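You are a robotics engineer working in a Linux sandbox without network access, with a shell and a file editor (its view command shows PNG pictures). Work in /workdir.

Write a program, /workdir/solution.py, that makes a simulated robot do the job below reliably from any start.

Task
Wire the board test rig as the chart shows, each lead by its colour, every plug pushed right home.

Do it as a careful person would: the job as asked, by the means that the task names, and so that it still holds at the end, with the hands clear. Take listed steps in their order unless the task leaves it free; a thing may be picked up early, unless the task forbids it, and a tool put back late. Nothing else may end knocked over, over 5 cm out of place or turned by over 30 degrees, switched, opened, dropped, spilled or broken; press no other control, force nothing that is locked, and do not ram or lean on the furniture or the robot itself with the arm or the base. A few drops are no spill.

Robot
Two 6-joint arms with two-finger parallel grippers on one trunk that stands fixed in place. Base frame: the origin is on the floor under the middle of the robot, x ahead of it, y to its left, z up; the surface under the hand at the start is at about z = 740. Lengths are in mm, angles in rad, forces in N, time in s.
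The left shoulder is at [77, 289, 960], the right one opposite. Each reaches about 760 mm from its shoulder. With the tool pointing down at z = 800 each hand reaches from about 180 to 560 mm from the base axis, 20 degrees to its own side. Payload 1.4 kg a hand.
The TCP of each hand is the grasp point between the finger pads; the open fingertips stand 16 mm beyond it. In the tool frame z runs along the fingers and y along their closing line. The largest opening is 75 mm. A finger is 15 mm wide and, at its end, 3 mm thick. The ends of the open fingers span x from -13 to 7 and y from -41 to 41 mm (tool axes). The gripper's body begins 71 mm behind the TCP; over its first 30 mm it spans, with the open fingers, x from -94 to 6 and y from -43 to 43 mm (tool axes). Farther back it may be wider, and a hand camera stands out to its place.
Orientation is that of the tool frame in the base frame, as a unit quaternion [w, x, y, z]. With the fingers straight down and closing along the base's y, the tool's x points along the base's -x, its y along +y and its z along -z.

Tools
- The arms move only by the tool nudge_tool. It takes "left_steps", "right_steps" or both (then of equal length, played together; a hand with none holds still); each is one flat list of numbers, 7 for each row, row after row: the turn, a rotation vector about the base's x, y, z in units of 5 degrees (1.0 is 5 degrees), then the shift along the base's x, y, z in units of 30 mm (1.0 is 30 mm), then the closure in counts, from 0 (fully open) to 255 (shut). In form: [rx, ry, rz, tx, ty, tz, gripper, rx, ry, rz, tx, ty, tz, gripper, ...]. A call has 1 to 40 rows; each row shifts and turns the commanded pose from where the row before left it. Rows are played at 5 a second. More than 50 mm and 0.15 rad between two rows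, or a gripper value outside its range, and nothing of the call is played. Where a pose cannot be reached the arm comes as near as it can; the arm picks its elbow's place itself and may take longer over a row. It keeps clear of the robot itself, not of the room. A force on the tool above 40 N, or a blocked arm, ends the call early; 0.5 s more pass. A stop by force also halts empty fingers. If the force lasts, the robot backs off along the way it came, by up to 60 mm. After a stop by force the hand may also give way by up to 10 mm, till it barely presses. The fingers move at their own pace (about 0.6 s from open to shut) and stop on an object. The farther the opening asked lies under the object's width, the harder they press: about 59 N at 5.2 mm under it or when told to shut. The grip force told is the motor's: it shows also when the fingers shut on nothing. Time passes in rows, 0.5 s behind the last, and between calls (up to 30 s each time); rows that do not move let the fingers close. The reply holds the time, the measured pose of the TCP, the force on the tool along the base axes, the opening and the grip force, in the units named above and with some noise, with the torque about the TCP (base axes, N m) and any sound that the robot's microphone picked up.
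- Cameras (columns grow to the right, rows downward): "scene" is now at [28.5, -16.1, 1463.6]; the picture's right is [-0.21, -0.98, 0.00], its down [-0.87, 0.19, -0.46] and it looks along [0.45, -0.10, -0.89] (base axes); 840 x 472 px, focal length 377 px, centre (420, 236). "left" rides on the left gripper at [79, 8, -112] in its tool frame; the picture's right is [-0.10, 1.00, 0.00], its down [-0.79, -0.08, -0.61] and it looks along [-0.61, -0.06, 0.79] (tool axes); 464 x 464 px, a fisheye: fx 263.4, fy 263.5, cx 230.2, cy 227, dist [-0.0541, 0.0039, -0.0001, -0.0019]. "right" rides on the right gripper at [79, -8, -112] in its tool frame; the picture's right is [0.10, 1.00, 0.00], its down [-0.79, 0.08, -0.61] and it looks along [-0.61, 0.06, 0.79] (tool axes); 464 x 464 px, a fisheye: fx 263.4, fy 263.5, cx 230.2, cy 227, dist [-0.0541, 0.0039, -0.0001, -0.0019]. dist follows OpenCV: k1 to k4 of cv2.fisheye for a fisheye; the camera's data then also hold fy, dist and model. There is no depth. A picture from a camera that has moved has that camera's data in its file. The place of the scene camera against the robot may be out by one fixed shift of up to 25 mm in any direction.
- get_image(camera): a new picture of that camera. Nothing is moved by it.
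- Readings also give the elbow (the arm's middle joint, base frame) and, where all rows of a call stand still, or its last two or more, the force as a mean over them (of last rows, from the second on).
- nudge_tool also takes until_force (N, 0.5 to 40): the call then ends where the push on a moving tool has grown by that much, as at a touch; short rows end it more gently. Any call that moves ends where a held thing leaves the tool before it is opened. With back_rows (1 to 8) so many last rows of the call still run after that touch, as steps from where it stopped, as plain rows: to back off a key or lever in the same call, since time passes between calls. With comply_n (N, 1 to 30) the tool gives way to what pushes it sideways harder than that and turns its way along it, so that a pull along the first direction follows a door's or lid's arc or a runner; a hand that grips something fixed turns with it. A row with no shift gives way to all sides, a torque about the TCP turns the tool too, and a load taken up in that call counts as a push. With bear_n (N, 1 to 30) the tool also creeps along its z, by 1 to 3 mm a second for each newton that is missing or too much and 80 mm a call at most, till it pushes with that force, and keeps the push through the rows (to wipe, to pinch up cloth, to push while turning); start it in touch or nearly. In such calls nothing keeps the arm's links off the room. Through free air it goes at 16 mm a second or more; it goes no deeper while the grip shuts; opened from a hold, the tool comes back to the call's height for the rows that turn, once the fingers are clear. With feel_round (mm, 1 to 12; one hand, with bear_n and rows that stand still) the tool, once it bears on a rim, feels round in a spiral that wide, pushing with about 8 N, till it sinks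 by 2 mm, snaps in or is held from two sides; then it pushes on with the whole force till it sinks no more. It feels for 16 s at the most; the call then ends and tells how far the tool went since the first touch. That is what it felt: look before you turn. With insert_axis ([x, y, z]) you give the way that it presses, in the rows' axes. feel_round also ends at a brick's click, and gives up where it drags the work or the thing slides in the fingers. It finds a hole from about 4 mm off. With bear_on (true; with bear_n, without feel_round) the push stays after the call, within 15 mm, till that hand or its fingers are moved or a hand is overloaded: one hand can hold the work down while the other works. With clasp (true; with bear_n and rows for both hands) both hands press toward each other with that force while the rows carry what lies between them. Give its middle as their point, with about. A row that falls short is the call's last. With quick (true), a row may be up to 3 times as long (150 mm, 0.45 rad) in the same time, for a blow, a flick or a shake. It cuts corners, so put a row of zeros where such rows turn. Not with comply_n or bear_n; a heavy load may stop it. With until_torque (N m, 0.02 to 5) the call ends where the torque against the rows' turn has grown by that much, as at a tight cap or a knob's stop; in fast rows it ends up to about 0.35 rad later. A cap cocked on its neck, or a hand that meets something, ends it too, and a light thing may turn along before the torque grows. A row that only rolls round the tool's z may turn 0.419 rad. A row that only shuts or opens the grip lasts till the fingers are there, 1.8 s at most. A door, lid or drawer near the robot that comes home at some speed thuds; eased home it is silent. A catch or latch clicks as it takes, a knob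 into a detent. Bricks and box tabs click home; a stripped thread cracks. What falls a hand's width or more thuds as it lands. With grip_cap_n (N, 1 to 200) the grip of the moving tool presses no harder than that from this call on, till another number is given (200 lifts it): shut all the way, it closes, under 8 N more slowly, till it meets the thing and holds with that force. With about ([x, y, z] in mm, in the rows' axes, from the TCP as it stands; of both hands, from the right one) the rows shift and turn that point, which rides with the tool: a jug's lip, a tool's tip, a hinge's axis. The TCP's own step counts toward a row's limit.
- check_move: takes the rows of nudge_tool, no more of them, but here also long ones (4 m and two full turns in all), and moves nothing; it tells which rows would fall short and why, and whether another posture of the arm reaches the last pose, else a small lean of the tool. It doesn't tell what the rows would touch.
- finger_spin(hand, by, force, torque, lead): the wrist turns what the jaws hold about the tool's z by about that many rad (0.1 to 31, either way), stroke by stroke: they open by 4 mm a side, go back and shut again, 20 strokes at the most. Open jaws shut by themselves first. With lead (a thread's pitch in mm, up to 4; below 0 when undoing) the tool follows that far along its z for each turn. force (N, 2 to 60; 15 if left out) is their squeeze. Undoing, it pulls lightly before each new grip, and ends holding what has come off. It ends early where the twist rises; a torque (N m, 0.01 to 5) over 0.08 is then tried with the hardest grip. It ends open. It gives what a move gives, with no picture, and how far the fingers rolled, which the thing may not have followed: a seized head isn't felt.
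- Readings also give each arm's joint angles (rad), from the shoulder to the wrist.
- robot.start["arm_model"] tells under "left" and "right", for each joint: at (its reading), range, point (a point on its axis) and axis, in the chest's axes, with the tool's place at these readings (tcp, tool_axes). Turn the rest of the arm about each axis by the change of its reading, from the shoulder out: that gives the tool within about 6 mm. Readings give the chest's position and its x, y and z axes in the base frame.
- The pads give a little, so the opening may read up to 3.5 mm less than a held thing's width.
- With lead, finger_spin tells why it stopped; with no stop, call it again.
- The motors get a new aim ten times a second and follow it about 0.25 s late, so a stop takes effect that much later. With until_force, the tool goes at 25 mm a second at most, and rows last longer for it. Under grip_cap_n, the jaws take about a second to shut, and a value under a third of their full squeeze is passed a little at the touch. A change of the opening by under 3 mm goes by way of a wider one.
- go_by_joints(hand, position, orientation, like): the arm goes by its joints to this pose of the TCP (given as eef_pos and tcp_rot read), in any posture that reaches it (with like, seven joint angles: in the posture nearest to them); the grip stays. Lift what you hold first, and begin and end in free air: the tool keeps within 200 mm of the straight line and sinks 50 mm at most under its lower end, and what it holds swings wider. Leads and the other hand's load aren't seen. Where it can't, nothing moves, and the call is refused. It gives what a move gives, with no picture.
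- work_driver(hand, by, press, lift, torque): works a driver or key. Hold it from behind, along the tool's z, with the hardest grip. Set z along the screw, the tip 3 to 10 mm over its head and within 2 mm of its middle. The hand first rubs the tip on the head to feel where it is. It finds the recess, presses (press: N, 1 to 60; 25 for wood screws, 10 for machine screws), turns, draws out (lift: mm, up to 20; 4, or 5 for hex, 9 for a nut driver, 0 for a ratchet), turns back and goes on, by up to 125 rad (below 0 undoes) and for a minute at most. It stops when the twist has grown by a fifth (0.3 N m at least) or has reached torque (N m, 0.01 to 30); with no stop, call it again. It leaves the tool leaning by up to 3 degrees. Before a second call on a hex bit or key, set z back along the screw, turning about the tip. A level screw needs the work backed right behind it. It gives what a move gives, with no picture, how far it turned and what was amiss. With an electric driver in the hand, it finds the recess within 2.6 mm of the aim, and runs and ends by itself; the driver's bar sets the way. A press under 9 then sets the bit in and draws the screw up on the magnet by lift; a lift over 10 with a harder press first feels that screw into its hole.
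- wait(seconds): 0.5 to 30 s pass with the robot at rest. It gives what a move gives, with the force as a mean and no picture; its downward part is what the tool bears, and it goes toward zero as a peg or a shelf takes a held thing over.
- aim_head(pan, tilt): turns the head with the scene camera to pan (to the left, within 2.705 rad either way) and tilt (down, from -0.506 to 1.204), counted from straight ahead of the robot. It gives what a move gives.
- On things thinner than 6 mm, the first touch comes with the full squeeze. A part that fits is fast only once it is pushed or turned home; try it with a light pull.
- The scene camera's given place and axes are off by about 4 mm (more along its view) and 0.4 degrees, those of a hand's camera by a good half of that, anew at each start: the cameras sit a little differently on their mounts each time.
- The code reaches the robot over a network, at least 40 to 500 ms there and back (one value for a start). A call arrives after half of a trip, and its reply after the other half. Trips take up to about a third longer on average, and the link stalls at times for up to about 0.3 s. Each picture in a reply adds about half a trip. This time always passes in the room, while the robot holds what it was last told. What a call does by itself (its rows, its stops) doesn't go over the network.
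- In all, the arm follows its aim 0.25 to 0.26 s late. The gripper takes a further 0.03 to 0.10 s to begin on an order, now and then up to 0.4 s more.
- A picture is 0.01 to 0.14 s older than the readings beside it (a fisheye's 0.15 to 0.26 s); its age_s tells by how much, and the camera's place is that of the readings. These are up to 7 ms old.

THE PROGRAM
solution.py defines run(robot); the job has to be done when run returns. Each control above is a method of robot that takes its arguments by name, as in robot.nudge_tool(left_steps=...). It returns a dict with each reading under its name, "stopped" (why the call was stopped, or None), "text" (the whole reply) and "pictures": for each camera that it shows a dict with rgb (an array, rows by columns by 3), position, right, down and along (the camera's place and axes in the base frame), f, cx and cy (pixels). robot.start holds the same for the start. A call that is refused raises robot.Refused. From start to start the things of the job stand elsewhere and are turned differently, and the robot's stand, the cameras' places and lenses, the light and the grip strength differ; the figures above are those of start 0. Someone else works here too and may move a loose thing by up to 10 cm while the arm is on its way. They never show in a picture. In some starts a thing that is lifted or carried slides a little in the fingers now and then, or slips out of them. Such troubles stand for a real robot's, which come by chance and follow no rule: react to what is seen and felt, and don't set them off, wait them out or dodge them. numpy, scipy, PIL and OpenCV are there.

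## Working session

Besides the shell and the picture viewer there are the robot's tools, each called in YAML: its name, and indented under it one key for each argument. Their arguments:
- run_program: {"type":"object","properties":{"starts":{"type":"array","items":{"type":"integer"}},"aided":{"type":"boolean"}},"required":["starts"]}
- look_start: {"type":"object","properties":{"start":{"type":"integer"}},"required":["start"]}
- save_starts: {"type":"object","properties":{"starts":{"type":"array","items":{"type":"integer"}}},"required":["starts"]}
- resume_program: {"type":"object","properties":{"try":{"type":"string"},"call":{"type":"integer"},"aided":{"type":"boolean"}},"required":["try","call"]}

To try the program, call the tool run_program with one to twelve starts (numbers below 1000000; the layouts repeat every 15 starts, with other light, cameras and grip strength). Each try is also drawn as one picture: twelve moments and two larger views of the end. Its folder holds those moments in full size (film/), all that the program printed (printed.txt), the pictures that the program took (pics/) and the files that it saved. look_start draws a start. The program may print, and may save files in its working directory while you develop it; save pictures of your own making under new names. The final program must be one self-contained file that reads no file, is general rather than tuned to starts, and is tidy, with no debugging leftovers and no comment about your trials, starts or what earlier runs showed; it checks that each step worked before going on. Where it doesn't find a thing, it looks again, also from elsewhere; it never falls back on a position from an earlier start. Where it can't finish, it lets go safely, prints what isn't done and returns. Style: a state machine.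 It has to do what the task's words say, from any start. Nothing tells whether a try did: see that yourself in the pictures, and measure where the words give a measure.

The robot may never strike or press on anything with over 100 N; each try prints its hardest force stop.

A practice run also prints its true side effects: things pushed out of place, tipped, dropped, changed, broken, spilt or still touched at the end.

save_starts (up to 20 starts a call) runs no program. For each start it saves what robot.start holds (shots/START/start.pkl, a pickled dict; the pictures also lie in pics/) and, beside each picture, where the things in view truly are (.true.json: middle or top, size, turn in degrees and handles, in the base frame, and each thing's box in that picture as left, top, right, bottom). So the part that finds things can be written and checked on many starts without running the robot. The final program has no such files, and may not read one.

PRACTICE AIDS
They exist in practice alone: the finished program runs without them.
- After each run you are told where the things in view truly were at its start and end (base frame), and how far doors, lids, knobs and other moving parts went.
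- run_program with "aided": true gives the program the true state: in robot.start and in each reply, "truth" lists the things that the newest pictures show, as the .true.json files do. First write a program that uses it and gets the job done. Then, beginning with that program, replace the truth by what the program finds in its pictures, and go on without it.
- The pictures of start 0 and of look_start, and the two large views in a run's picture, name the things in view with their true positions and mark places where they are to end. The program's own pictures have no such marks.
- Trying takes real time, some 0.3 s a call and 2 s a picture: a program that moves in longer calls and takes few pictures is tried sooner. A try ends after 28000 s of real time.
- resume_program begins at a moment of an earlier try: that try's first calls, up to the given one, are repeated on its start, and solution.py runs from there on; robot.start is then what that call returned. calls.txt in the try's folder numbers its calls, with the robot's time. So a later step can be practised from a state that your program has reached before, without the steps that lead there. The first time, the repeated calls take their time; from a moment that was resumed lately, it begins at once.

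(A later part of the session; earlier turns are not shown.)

```bash
cd /workdir; ls; ls dev; wc -l src/*.py solution.py; cat dev/mk.sh
```

```text
__pycache__
dev
pics
runs
shots
solution.py
src
start0
v
ba1.pkl
ba1.py
ba2.pkl
ba2.py
base.py
cam.py
ckA.pkl
e1.py
e2.py
e3.py
e4.py
e5.py
e6.py
ed.py
f1.py
f2.py
fold.pkl
fold.py
g1.py
g2.py
g3.py
h1.py
h2.py
h3.py
harness.py
k1.py
kin.py
l1.py
lib.py
mk.sh
mont.py
o1.py
o2.py
o3.py
o4.py
r1.py
s1.py
s2.py
s3.py
scenes.pkl
sheet.py
src_v2
src_v3
sum.py
t1.pkl
t1.py
t2.py
tex.pkl
v1.py
v2.py
v3.py
x1.py
x2.py
x3.py
x4.py
x5.py
x6.py
    20 src/a_head.py
   201 src/b_geom.py
   192 src/c_rig.py
   183 src/d_plugs.py
   279 src/e_arm.py
   712 src/f_job.py
  1679 solution.py
  3266 total
#!/bin/bash
# usage: mk.sh [run call [experiment]]
cd /workdir
cat src/*.py dev/harness.py > solution.py
if [ -n "$2" ]; then python3 -c "
import base64,pickle
c=pickle.load(open('runs/$1/cks.pkl','rb'))[$2]
print('import base64; CK=base64.b64decode(%r)'%base64.b64encode(pickle.dumps(($2,c))))" >> solution.py; fi
if [ -n "$3" ]; then cat dev/$3.py >> solution.py; fi
python3 -m py_compile solution.py
```

```bash
cd /workdir; cat src/a_head.py src/b_geom.py
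```

```text
"""Wire the board test rig as its chart shows.

Everything is planned in the rig's frame: x into the front panels, y to the left along them,
z up from the bench, origin under the PHONE port.  Lengths are in mm, angles in rad.
The arms' readings are some degrees off, so each hand picture is registered to the panels,
and that gives the hand's true pose.
"""
from collections import Counter, namedtuple
from functools import cache

import cv2
import numpy as np
from scipy import ndimage
from scipy.linalg import block_diag
from scipy.spatial.transform import Rotation

BENCH_Z = 740.0
HANDS = ("left", "right")
X, Y, Z = np.eye(3)


# ---------------------------------------------------------------- poses and cameras

def turn(rotvec):
    return Rotation.from_rotvec(rotvec).as_matrix()


def unit(v):
    return v / (np.linalg.norm(v, axis=-1, keepdims=True) + 1e-12)


def variances(*spreads):
    return np.diag(np.square(spreads))


def wrap(angle):
    return (angle + np.pi) % (2 * np.pi) - np.pi


class Pose:
    """A rigid placement: the axes as the columns of R, the origin at p."""

    def __init__(self, R, p):
        self.R, self.p = np.asarray(R, float), np.asarray(p, float)

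    def __matmul__(self, other):
        return Pose(self.R @ other.R, self.R @ other.p + self.p)

    def __call__(self, points):
        return np.asarray(points, float) @ self.R.T + self.p

    def inv(self):
        return Pose(self.R.T, -self.R.T @ self.p)

    def moved(self, step):
        """Turned about its own origin by step[:3] and shifted by step[3:6], in the outer axes."""
        return Pose(turn(step[:3]) @ self.R, self.p + step[3:6])

    def shifted(self, shift):
        return Pose(self.R, self.p + shift)

    def step_to(self, other):
        return np.r_[Rotation.from_matrix(other.R @ self.R.T).as_rotvec(), other.p - self.p]


ORIGIN = Pose(np.eye(3), np.zeros(3))


class View:
    """A picture with its lens and its camera's pose."""

    def __init__(self, picture):
        self.rgb = np.asarray(picture["rgb"])[..., :3].astype(np.float32)
        self.smooth = cv2.GaussianBlur(self.rgb, (0, 0), 0.7)
        self.focal = np.array([picture["f"], picture.get("fy", picture["f"])])
        self.centre = np.array([picture["cx"], picture["cy"]])
        self.fisheye = picture.get("dist") if picture.get("model") == "fisheye" else None
        axes = np.array([picture[k] for k in ("right", "down", "along")]).T
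        self.told = Pose(Rotation.from_matrix(axes).as_matrix(), picture["position"])
        self.pose = self.told
        self.size = np.array(self.rgb.shape[1::-1])
        self.hidden = np.zeros(self.rgb.shape[:2], bool)

    def bend(self, angle):
        k, a = self.fisheye, np.minimum(angle * angle, 1.7)
        return 1 + a * (k[0] + a * (k[1] + a * (k[2] + a * k[3])))

    def project(self, points, pose=None):
        pose = pose or self.pose
        q = (np.asarray(points, float) - pose.p) @ pose.R
        if self.fisheye is None:
            return self.centre + self.focal * q[..., :2] / np.maximum(q[..., 2:], 1e-3)
        r = np.hypot(q[..., 0], q[..., 1]) + 1e-9
        angle = np.arctan2(r, q[..., 2])
        return self.centre + self.focal * q[..., :2] * (angle * self.bend(angle) / r)[..., None]

    def rays(self, pixels):
        flat = (np.asarray(pixels, float) - self.centre) / self.focal
        r = np.linalg.norm(flat, axis=-1, keepdims=True) + 1e-9
        angle = np.arctan(r) if self.fisheye is None else r
        for _ in range(0 if self.fisheye is None else 6):
            angle = r / self.bend(angle)
        return np.concatenate([flat * np.sin(angle) / r, np.cos(angle)], -1) @ self.pose.R.T

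    def on_level(self, pixels, height):
        """Where the pixels' rays meet a level plane."""
        rays = self.rays(pixels)
        return self.pose.p + rays * (height - self.pose.p[2]) / np.minimum(rays[..., 2:], -1e-3)

    def sample(self, image, pixels, mode=cv2.INTER_LINEAR):
        pixels = np.clip(pixels, -1e4, 1e4).astype(np.float32)
        if pixels.ndim == 2:
            return self.sample(image, pixels[:, None], mode)[:, 0]
        return cv2.remap(image, pixels[..., 0], pixels[..., 1], mode, borderMode=cv2.BORDER_REPLICATE)

    def sees(self, pixels):
        inside = ((pixels > 3) & (pixels < self.size - 4)).all(-1)
        at = np.clip(pixels, 0, self.size - 1).astype(int)
        return inside & ~self.hidden[at[..., 1], at[..., 0]]

    def cover(self, parts, margin, pose=None):
        """The pixels that the convex parts cover, widened by the margin."""
        pose = pose or self.pose
        mask = np.zeros(self.rgb.shape[:2], np.uint8)
        for part in parts:
            part = np.asarray(part, float)
            part = part[(part - pose.p) @ pose.R[:, 2] > 5]
            if len(part) > 2:
                outline = np.clip(self.project(part, pose), -5000, 5000).round().astype(np.int32)
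                cv2.fillConvexPoly(mask, cv2.convexHull(outline), 1)
        return cv2.dilate(mask, disc(margin)) > 0


def disc(radius):
    return cv2.getStructuringElement(cv2.MORPH_ELLIPSE, (2 * radius + 1, 2 * radius + 1))


def tones(rgb):
    """Brightness, redness and blueness on a log scale, so that shade changes only the first."""
    log = np.log(np.asarray(rgb, np.float32) + 15)
    return np.stack([0.6 * log.mean(-1), log[..., 0] - log[..., 1], log[..., 2] - log[..., 1]], -1)


def search_best(score, spread, rounds=8, tries=120):
    """Cross-entropy search for the step, of about the given spread, that scores highest."""
    rng = np.random.default_rng(0)
    spread = np.asarray(spread, float)
    mean, width = np.zeros(len(spread)), np.ones(len(spread))
    for _ in range(rounds):
        steps = mean + width * rng.standard_normal((tries, len(spread)))
        scores = np.array([score(s * spread) for s in steps]) - 0.004 * (steps ** 2).sum(1)
        best = steps[np.argsort(-scores)[:tries // 10]]
        mean, width = best.mean(0), 0.7 * best.std(0) + 0.3 * width
    return mean * spread


def find_edges(view, image, pixels, normals, steps, reach):
    """Along each normal, the offset and strength of the sharpest change of the image in the sense of the step."""
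    along = np.arange(-reach - 1, reach + 1.01, 0.5)
    lines = pixels[:, None] + along[:, None] * normals[:, None]
    aside = (normals[:, ::-1] * [-1, 1])[:, None]
    profile = sum(view.sample(image, lines + k * aside, cv2.INTER_CUBIC) for k in (-1, 0, 1)) / 3
    change = np.atleast_3d(profile[:, 2:] - profile[:, :-2])
    match = np.einsum("nsc,nc->ns", change, unit(steps))
    row, k = np.arange(len(pixels)), match[:, 1:-1].argmax(1) + 1
    before, peak, after = match[row, k - 1], match[row, k], match[row, k + 1]
    found = (peak >= np.maximum(before, after)) & (peak > 0.6 * np.linalg.norm(change[row, k], axis=1))
    return along[1:-1][k] + 0.25 * (before - after) / np.minimum(before - 2 * peak + after, -1e-6), peak * found


def outline(view, parts, pose, spacing=1.5):
    """Points on the outline of convex parts, in the parts' own frame, and the outward normals in the picture."""
    hulls = []
    for part in parts:
        pixels = view.project(pose(part)).astype(np.float32)
        order = cv2.convexHull(pixels, returnPoints=False)[:, 0]
        hulls.append((part[order], pixels[order]))
    points, normals = [], []
    for corners, pixels in hulls:
        corners, sides = np.vstack([corners, corners[:1]]), np.roll(pixels, -1, 0) - pixels
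        ends = np.r_[0, np.cumsum(np.linalg.norm(sides, axis=1))]
        for at in np.arange(spacing / 2, ends[-1], spacing):
            k = np.searchsorted(ends, at, "right") - 1
            share = (at - ends[k]) / (ends[k + 1] - ends[k])
            pixel = [float(v) for v in pixels[k] + share * sides[k]]
            if all(cv2.pointPolygonTest(other, pixel, True) < -1.5 for _, other in hulls if other is not pixels):
                points.append(corners[k] + share * (corners[k + 1] - corners[k]))
                normals.append(unit(sides[k])[::-1] * [1, -1])
    return np.array(points).reshape(-1, 3), np.array(normals).reshape(-1, 2)


Fit = namedtuple("Fit", "pose covariance share")


def fit_outline(view, image, parts, guess, covariance, wanted, start=None, reaches=(4, 3, 2, 2)):
    """The pose at which the parts' outline lies where the image falls off.  The covariance is that of the guess,
    in its own axes, and wanted picks the points of the outline that count."""
    prior = np.linalg.inv(block_diag(covariance, 0.6 ** 2))
    total = np.r_[ORIGIN.step_to(guess.inv() @ (start or guess)), 0]
    for reach in reaches:
        pose = guess @ ORIGIN.moved(total)
        points, normals = outline(view, parts, pose)
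        pixels = view.project(pose(points))
        keep = view.sees(pixels) & wanted(points)
        if keep.sum() < 12:
            return Fit(pose, covariance, 0.0)
        points, normals, pixels = points[keep], normals[keep], pixels[keep]
        offsets, strength = find_edges(view, image, pixels, normals, -np.ones((len(points), 1)), reach)
        slopes = [((view.project((guess @ ORIGIN.moved(total[:6] + 1e-4 * e))(points)) - pixels) * normals).sum(1) / 1e-4
                  for e in np.eye(6)]
        slopes = np.stack(slopes + [np.ones(len(points))], 1)  # the last unknown: blur widens or thins the outline
        found, sigma = strength > 2, 0.2 + 0.05 * reach + 1.5 / np.maximum(strength, 1)
        step, total[6] = np.zeros(7), 0
        for k in range(10):
            misfit = (slopes @ step - offsets) / sigma
            weights = found / (sigma * (1 + (misfit / max(1.7, 1.5 * reach * 0.75 ** k)) ** 2)) ** 2 / 3
            information = slopes.T @ (weights[:, None] * slopes) + prior
            step = np.linalg.solve(information, slopes.T @ (weights * offsets) - prior @ total)
        total += step
    share = np.mean(found & (np.abs(slopes @ step - offsets) < 0.8))
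    return Fit(guess @ ORIGIN.moved(total), np.linalg.inv(information)[:6, :6], share)
```

```bash
cd /workdir; cat src/c_rig.py src/d_plugs.py
```

```text
# ---------------------------------------------------------------- the rig

Box = namedtuple("Box", "y width height depth colour")
Port = namedtuple("Port", "box y kind")

BOXES = {
    "supply": Box(271, 118.5, 84, 110, (175, 170, 155)),
    "meter": Box(143, 98.5, 74, 110, (25, 85, 135)),
    "programmer": Box(25, 98.5, 64, 100, (170, 55, 35)),
    "tester": Box(-138, 188.5, 64, 160, (42, 46, 43)),
    "speaker": Box(-292, 81, 84, 90, (95, 95, 92)),
}
PORTS = {
    "supply 12 V": Port("supply", 299, "barrel"),
    "supply 4 V": Port("supply", 243, "barrel"),
    "meter IN": Port("meter", 168, "barrel"),
    "meter OUT": Port("meter", 118, "barrel"),
    "programmer PC": Port("programmer", 50, "usb-a"),
    "programmer PHONE": Port("programmer", 0, "usb-a"),
    "tester POWER": Port("tester", -69, "barrel"),
    "tester DATA": Port("tester", -115, "usb-c"),
    "tester MIC": Port("tester", -161, "jack"),
    "tester AUDIO": Port("tester", -207, "jack"),
    "speaker IN": Port("speaker", -292, "jack"),
}
HOLES = {"barrel": (6.3, 6.3), "jack": (4.3, 4.3), "usb-a": (12.8, 5.3), "usb-c": (9.2, 3.4)}
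DISPLAYS = {"supply": (86.3, 55.9, 79.9, (25, 30, 25)), "meter": (72, 55.9, 69.8, (100, 112, 75))}
PORT_Z, RING_RADIUS, FOOT = 30.0, 10.5, 2.0
RING_COLOUR, MAT_COLOUR = np.array([135., 135, 130]), np.array([90., 110, 80])


def box_corners(box):
    return np.array([(x, box.y + s * box.width / 2, z)
                     for x in (0, box.depth) for s in (-1, 1) for z in (0, box.height)])


def port_pose(name, depth=0.0):
    return Pose(np.eye(3), [depth, PORTS[name].y, PORT_Z])


def rig_edges():
    """Points on the rig's edges, with direction, outward side, colour step and spread in pixels."""
    rows = []

    def line(start, end, outward, inner, outer, spread):
        start, end = np.array(start, float), np.array(end, float)
        count = max(3, int(np.linalg.norm(end - start) / 6))
        for t in (np.arange(count) + 0.5) / count:
            rows.append([*(start + t * (end - start)), *unit(end - start), *outward, *(outer - inner), spread])

    for port in PORTS.values():
        for angle in np.radians(np.arange(45, 316, 15)):
            outward = np.sin(angle) * Y + np.cos(angle) * Z
            rows.append([*(port.y * Y + PORT_Z * Z + RING_RADIUS * outward), *np.cross(X, outward), *outward,
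                         *(BOXES[port.box].colour - RING_COLOUR), 0.25])
        width, height = HOLES[port.kind]
        for angle in np.radians(np.arange(0, 360, 45 if width == height else 90)):
            outward = np.sin(angle) * Y + np.cos(angle) * Z
            rows.append([*(port.y * Y + PORT_Z * Z + outward * [0, width / 2, height / 2]), *np.cross(X, outward),
                         *outward, *RING_COLOUR, 0.3])
    for name, box in BOXES.items():
        colour, top = np.array(box.colour, float), box.height
        left, right = box.y + box.width / 2, box.y - box.width / 2
        line((0, left - 5, FOOT), (0, right + 5, FOOT), -Z, colour, MAT_COLOUR, 0.7)
        if name != "supply":
            line((0, left - 5, top), (0, right + 5, top), Z, colour, 1.25 * colour, 1.2)
        for y, outward in ((left, Y), (right, -Y)):
            line((0, y, FOOT + 5), (0, y, top - 5), outward, colour, 0.45 * colour + 0.15 * MAT_COLOUR, 1.2)
        if name in DISPLAYS:
            width, low, high, screen = DISPLAYS[name]
            left, right, screen = box.y + width / 2, box.y - width / 2, np.array(screen, float)
            for z, outward in ((low, -Z), (high, Z)):
                line((0, left - 3, z), (0, right + 3, z), outward, screen, colour, 0.35)
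            for y, outward in ((left, Y), (right, -Y)):
                line((0, y, low + 3), (0, y, high - 3), outward, screen, colour, 0.35)
    rows = np.array(rows)
    return rows[:, 0:3], rows[:, 3:6], rows[:, 6:9], rows[:, 9:12], rows[:, 12]


def rig_patches():
    """Points on the panels, on the tops and on the mat before them, with the tones they should show."""
    points, colours = [], []
    for y in np.arange(-360, 360, 6.0):
        for x in (-9, -18, -27):
            points.append((x, y, 0))
            colours.append(MAT_COLOUR)
        for name, box in BOXES.items():
            if abs(y - box.y) > box.width / 2:
                continue
            width, low, high, screen = DISPLAYS.get(name, (0, 0, 0, None))
            for z in np.arange(FOOT + 2.5, box.height, 5):
                on_ring = any(np.hypot(y - p.y, z - PORT_Z) < RING_RADIUS for p in PORTS.values())
                on_screen = abs(y - box.y) < width / 2 and low < z < high
                points.append((0, y, z))
                colours.append(RING_COLOUR if on_ring else screen if on_screen else box.colour)
            for x in (8, 24, 40):
                points.append((x, y, box.height))
                colours.append(1.2 * np.array(box.colour))
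    return np.array(points, float), tones(np.array(colours, float))


EDGES, PATCHES = rig_edges(), rig_patches()


def rig_likeness(view, pose, image):
    """Correlation between the rig's colours and the toned picture, seen from that pose."""
    pixels = view.project(PATCHES[0], pose)
    seen = view.sees(pixels)
    if seen.sum() < 120:
        return 0.0
    at = pixels[seen].round().astype(int)
    found, wanted = image[at[:, 1], at[:, 0]], PATCHES[1][seen]
    found, wanted = found - found.mean(0), wanted - wanted.mean(0)
    return float((found * wanted).sum() / np.sqrt((found ** 2).sum() * (wanted ** 2).sum() + 1e-9))


def fit_rig_edges(view, guess, spread):
    """The camera pose at which the rig's edges lie on the picture's, its covariance, and the share that fits."""
    pose = view.pose
    prior = np.diag(1 / np.r_[spread, 0.3] ** 2)
    for reach in (7, 5, 3, 2, 2):
        seen = view.sees(view.project(EDGES[0], pose))
        if seen.sum() < 40:
            return pose, np.diag(spread ** 2), 0.0
        points, along, outward, steps, sigma = (column[seen] for column in EDGES)
        pixels = view.project(points, pose)
        normals = unit(view.project(points + 0.5 * along, pose) - pixels)[:, ::-1] * [1, -1]
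        normals *= np.sign(((view.project(points + 0.5 * outward, pose) - pixels) * normals).sum(1))[:, None]
        offsets, strength = find_edges(view, view.smooth, pixels, normals, steps, reach)
        found = strength > 2
        slopes = [((view.project(points, pose.moved(1e-4 * e)) - pixels) * normals).sum(1) / 1e-4 for e in np.eye(6)]
        slopes = np.stack(slopes + [np.sign(steps.sum(1))], 1)  # the last unknown: bright sides bleed into dark ones
        step, sigma, so_far = np.zeros(7), sigma + 0.04 * reach, np.r_[guess.step_to(pose), 0]
        for k in range(12):
            misfit = (slopes @ step - offsets) / sigma
            weights = found / (sigma * (1 + (misfit / max(1.7, 1.5 * reach * 0.8 ** k)) ** 2)) ** 2
            information = slopes.T @ (weights[:, None] * slopes) / 4 + prior
            step = np.linalg.solve(information, slopes.T @ (weights * offsets) / 4 - prior @ so_far)
        pose = pose.moved(step)
    sharp = sigma < 0.5
    share = (found & (np.abs(slopes @ step - offsets) < 0.7))[sharp].sum() / max(sharp.sum(), 40)
    return pose, np.linalg.inv(information)[:6, :6], share


def register(view, guess, spread):
    """Set the view's pose in the rig's frame from the panels.  Gives its covariance, or None if they aren't found."""
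    spread = np.asarray(spread, float)
    image = cv2.GaussianBlur(tones(view.rgb), (0, 0), 1.5)
    for search in (spread[0] > 0.02, True):
        view.pose = guess
        if search:
            spread = np.maximum(spread, [0.025] * 3 + [4] * 3)
            view.pose = guess.moved(search_best(lambda s: rig_likeness(view, guess.moved(s), image), spread))
        pose, covariance, share = fit_rig_edges(view, guess, spread)
        view.share, view.likeness = share, rig_likeness(view, pose, image)
        if share > 0.5 and (not search or view.likeness > 0.3):
            view.pose = pose
            return covariance
    view.pose = guess
    return None



def locate_rig(view):
    """The rig's pose in the base frame, from a picture of the head; sets the view's pose in the rig's frame."""
    image = cv2.GaussianBlur(tones(view.rgb), (0, 0), 1.0)
    red = cv2.morphologyEx((image[..., 1] > 0.55).astype(np.uint8), cv2.MORPH_OPEN, disc(3))
    _, _, stats, centres = cv2.connectedComponentsWithStats(red)
    programmer = BOXES["programmer"]

    def placed(spot, step):
        R = turn(step[0] * Z)
        return Pose(R, spot + step[1:] - R @ [30, programmer.y, programmer.height - 10])

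    def likeness(spot, step):
        return rig_likeness(view, placed(spot, step).inv() @ view.told, image)

    view.pose, tried = view.told, []
    for spot in view.on_level(centres[1:][stats[1:, cv2.CC_STAT_AREA] > 150], BENCH_Z + programmer.height - 10):
        for yaw in np.radians(np.arange(-100, 101, 8)):
            tried.append((likeness(spot, np.array([yaw, 0, 0, 0])), yaw, spot))
    for _, yaw, spot in sorted(tried, key=lambda entry: -entry[0])[:3]:
        first = np.array([yaw, 0, 0, 0])
        step = first + search_best(lambda s: likeness(spot, first + s), [0.08, 15, 15, 8], rounds=10)
        view.pose = guess = placed(spot, step).inv() @ view.told
        pose, _, view.share = fit_rig_edges(view, guess, np.array([0.007, 0.007, 0.02, 12, 12, 12]))
        view.likeness = rig_likeness(view, pose, image)
        if view.share > 0.3 and view.likeness > 0.5:
            view.pose, rig = pose, view.told @ pose.inv()
            return Pose(turn(np.arctan2(rig.R[1, 0], rig.R[0, 0]) * Z), [*rig.p[:2], BENCH_Z])
    return None


# ---------------------------------------------------------------- the plugs

class Shape:
    """A plug's shape.  Its frame has x along the pin and the origin in the front face of the body."""

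    def __init__(self, pin, length, width, height):
        self.pin, self.length, self.width, self.height = pin, length, width, height
        self.round = width == height
        self.body = self.solid(0, -length, width, height)
        self.relief = np.vstack([circle(-length, 3.75), circle(-length - 10, 2.3)])
        self.stub = np.vstack([circle(-length - 10, 2), circle(-length - 18, 2)])
        self.halo = self.solid(3, -length - 7, width + 7, height + 7)
        self.tip = Pose(np.eye(3), pin * X)

    def solid(self, front, back, width, height):
        if self.round:
            return np.vstack([circle(front, width / 2 - 1), circle(front - 1, width / 2),
                              circle(back + 1, width / 2), circle(back, width / 2 - 1)])
        corners = np.array([(x, y * width / 2, z * height / 2) for x in (front, back) for y in (-1, 1) for z in (-1, 1)])
        inward = -0.7 * np.sign(corners - corners.mean(0))
        return np.vstack([corners + inward * (1 - axis) for axis in np.eye(3)])

    def lying(self, x, y, yaw):
        """The pose on the bench with the middle of the body at this place."""
        R = turn(yaw * Z)
        return Pose(R, np.array([x, y, self.height / 2]) + R[:, 0] * self.length / 2)


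def circle(x, radius):
    angles = np.radians(np.arange(0, 360, 15))
    return np.stack([np.full(len(angles), x), radius * np.cos(angles), radius * np.sin(angles)], 1)


SHAPES = {"barrel": Shape(10, 28, 12, 12), "jack": Shape(12, 30, 11, 11),
          "usb-a": Shape(9, 28, 18, 9), "usb-c": Shape(6, 28, 14, 9)}
HUES = {"red": ((1.0, 0.25), 0.25, 0.5), "yellow": ((-0.25, -1.0), 0.12, 0.4), "blue": ((-1.0, 0.8), 0.12, 0.35)}
CONTRASTS = {"red": (1, -1, 0), "yellow": (0.5, 0.5, -1), "blue": (-1, 0, 1), "black": (0.3, -1.4, 0.1)}
Plug = namedtuple("Plug", "colour kind pose score covariance", defaults=(1.0, variances(0.02, 0.05, 0.1, 3, 3, 0.8)))


def mat_colour(view):
    x, y = np.mgrid[-260:-8:6.0, -400:400:6.0]
    pixels = view.project(np.stack([x, y, 0 * x], -1).reshape(-1, 3))
    colours = view.sample(view.smooth, pixels[view.sees(pixels)]) if view.sees(pixels).any() else np.zeros((0, 3))
    green = colours[(colours[:, 1] > 1.03 * colours[:, 0]) & (colours[:, 1] > 1.03 * colours[:, 2])]
    return np.median(green, axis=0) if len(green) > 20 else MAT_COLOUR


def colour_maps(view):
    """How far each pixel shows the mat or a lead of each colour, from 0 to 1."""
    rgb = view.smooth * (MAT_COLOUR / mat_colour(view)).astype(np.float32)
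    hue = (tones(rgb) - tones(MAT_COLOUR))[..., 1:]
    maps = {name: np.clip((hue @ np.float32(way) - low) / span, 0, 1) for name, (way, low, span) in HUES.items()}
    maps["yellow"] *= 1 - maps["red"]
    around = cv2.morphologyEx(rgb[..., 1], cv2.MORPH_CLOSE, disc(6 if view.fisheye is None else 24))
    dark = np.clip((0.8 - rgb[..., 1] / np.maximum(around, 30)) / 0.3, 0, 1)
    if view.fisheye is not None:  # from near, a shadow is as dark as a plug, but it stays green
        dark *= np.clip((cv2.GaussianBlur(hue.mean(-1), (0, 0), 1) - 0.03) / 0.07, 0, 1)
    maps["black"] = dark * (1 - np.maximum.reduce(list(maps.values())))
    maps["mat"] = np.float32((np.linalg.norm(hue, axis=-1) < 0.14) & (rgb[..., 1] > 40))
    return maps


def contrast_map(view, colour):
    """An image that falls off at the outline of a plug of that colour."""
    if colour == "black":
        return np.log(view.smooth + 10) @ np.float32(CONTRASTS[colour]) * 80
    return view.smooth @ np.float32(CONTRASTS[colour])


def plug_likeness(view, image, shape, pose):
    """The colour within the plug's outline less that around it; image holds the colour and what can be seen."""
    parts = (shape.halo, shape.stub, shape.relief, shape.body)
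    pixels = np.split(view.project(pose(np.vstack(parts))), np.cumsum([len(part) for part in parts[:-1]]))
    both = np.vstack(pixels[:2])
    corner, zoom = both.min(0), 63 / np.ptp(both, axis=0).max()
    labels = np.zeros((64, 64), np.uint8)
    for label, part in zip((1, 2, 2, 3), pixels):
        cv2.fillConvexPoly(labels, cv2.convexHull(((part - corner) * zoom * 16).astype(np.int32)), label, shift=4)
    patch = cv2.warpAffine(image, np.c_[zoom * np.eye(2), -zoom * corner], (64, 64))
    labels, seen = labels.ravel(), patch[..., 1].ravel()
    area = np.bincount(labels, minlength=4) + 1e-6
    visible = np.bincount(labels, seen, 4)
    mean = np.bincount(labels, patch[..., 0].ravel() * seen, 4) / np.maximum(visible, 0.7 * area)
    return 0.7 * mean[3] + 0.3 * mean[2] - mean[1]


def settle_plug(likeness, spot):
    """Climb from this place and yaw to the nearest best."""
    best = likeness(spot)
    for size in (1, 0.5, 0.25):
        for _ in range(5):
            c, s = np.cos(spot[2]), np.sin(spot[2])
            steps = size * np.array([[4 * c, 4 * s, 0], [-2 * s, 2 * c, 0], [0, 0, 0.15]])
            score, step = max(((likeness(spot + step), step) for step in (*steps, *-steps)), key=lambda e: e[0])
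            if score <= best:
                break
            best, spot = score, spot + step
    return best, spot


def find_plugs(view, colour, kinds, near=None, within=150):
    """The plugs of that colour that lie before the panels, the clearest first."""
    maps = colour_maps(view)
    free = ~view.hidden & ~view.cover([box_corners(box) for box in BOXES.values()], 1)
    image = np.dstack([maps[colour], free]).astype(np.float32)
    x, y = np.mgrid[-420:0:2.0, -420:440:2.0]
    pixels = view.project(np.stack([x, y, 5 + 0 * x], -1))
    usable = view.sees(pixels) & (np.hypot(x - view.pose.p[0], y - view.pose.p[1]) < 3.2 * view.pose.p[2])
    if near is not None:
        usable &= np.hypot(x - near[0], y - near[1]) < within
    mat, seen = (cv2.blur(view.sample(layer * image[..., 1], pixels), (31, 31)) for layer in (maps["mat"], 1))
    plan = view.sample(maps[colour] * free, pixels) * usable
    plan = cv2.GaussianBlur(plan, (0, 0), 2) - cv2.GaussianBlur(plan, (0, 0), 8)
    peaks = np.argwhere((plan == ndimage.maximum_filter(plan, 9)) & (plan > 0.2) & (mat > 0.4 * seen))
    plugs = []
    for row, column in sorted(peaks, key=lambda peak: -plan[tuple(peak)])[:10]:
        place = np.array([x[row, column], y[row, column]])
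        for kind in kinds:
            shape = SHAPES[kind]

            def likeness(spot):
                return plug_likeness(view, image, shape, shape.lying(*spot))

            spots = [np.r_[place + shift * np.array([np.cos(yaw), np.sin(yaw)]), yaw]
                     for yaw in np.radians(np.arange(0, 360, 22.5)) for shift in (-5, 5)]
            spots.sort(key=lambda spot: -likeness(spot))
            settled = [settle_plug(likeness, spot) for spot in spots[:2]]
            x0, y0, yaw = max(settled, key=lambda e: e[0])[1]
            settled.append(settle_plug(likeness, np.array([x0 - 4 * np.cos(yaw), y0 - 4 * np.sin(yaw), yaw + np.pi])))
            score, spot = max(settled, key=lambda e: e[0])
            if score > (0.42 if view.fisheye is None else 0.55):
                plugs.append(Plug(colour, kind, shape.lying(*spot), score))
    kept = []
    for plug in sorted(plugs, key=lambda plug: -plug.score):
        places = [other.pose.inv()(middle(plug)) for other in kept]
        if not any(-70 < along < 15 and abs(aside) < 10 for along, aside, _ in places):
            kept.append(plug)
    return kept


def middle(plug):
    return plug.pose(-SHAPES[plug.kind].length / 2 * X)


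def room_beside(view, plug):
    """How far from the plug's axis the nearest lead of another bright colour lies, where the fingers would go."""
    maps = colour_maps(view)
    others = np.maximum.reduce([maps[colour] for colour in HUES if colour != plug.colour])
    others *= ~view.cover([box_corners(box) for box in BOXES.values()], 2)
    along, aside = np.mgrid[-28:-5:2.0, -40:41:1.0]
    shown = view.sample(others, view.project(plug.pose(np.stack([along, aside, 0 * along - 2], -1))))
    return np.abs(aside[shown > 0.5]).min(initial=np.inf)


def fit_plug(view, colour, kind, guess, covariance, start=None, reaches=(4, 3, 2, 2)):
    shape = SHAPES[kind]
    return fit_outline(view, contrast_map(view, colour), (shape.body, shape.relief, shape.stub), guess, covariance,
                       lambda points: points[:, 0] > -shape.length - 9, start, reaches)


def track_plug(view, plug):
    """The lying plug with its pose fitted to one more picture; None if it isn't there any more."""
    unsure = plug.covariance + variances(0.003, 0.003, 0.02, 0.5, 0.8, 0.5)
    fit = fit_plug(view, plug.colour, plug.kind, plug.pose, unsure, reaches=(6, 4, 3, 2, 2))
    for found in find_plugs(view, plug.colour, [plug.kind], middle(plug), 22)[:1] if fit.share < 0.75 else ():
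        other = fit_plug(view, plug.colour, plug.kind, found.pose, found.covariance)
        if other.share > fit.share + 0.2 and found.pose.R[:, 0] @ plug.pose.R[:, 0] > 0.85:
            fit = other
    dbg("track", fit.pose.p, ypr(fit.pose.R @ TOOL_DOWN), "share", fit.share, view=view, draw=((SHAPES[plug.kind].body, SHAPES[plug.kind].relief), fit.pose))
    return plug._replace(pose=fit.pose, covariance=fit.covariance) if fit.share > 0.35 else None


def standing_out(view, port, colour):
    """How far the body of the plug in this port stands off the panel; None unless it is seen to sit straight."""
    kind = PORTS[port].kind
    fits = [fit_plug(view, colour, kind, port_pose(port, -out), variances(0.02, 0.03, 0.03, 4, 0.3, 0.15))
            for out in np.arange(0, SHAPES[kind].pin, 3)]
    fit = max(fits, key=lambda fit: fit.share)
    dbg("seat", port, fit.pose.p - port_pose(port).p, "share", fit.share, view=view, draw=((SHAPES[kind].body, SHAPES[kind].relief), fit.pose))
    return -fit.pose.p[0] if fit.share > (0.5 if colour == "black" else 0.65) else None
```

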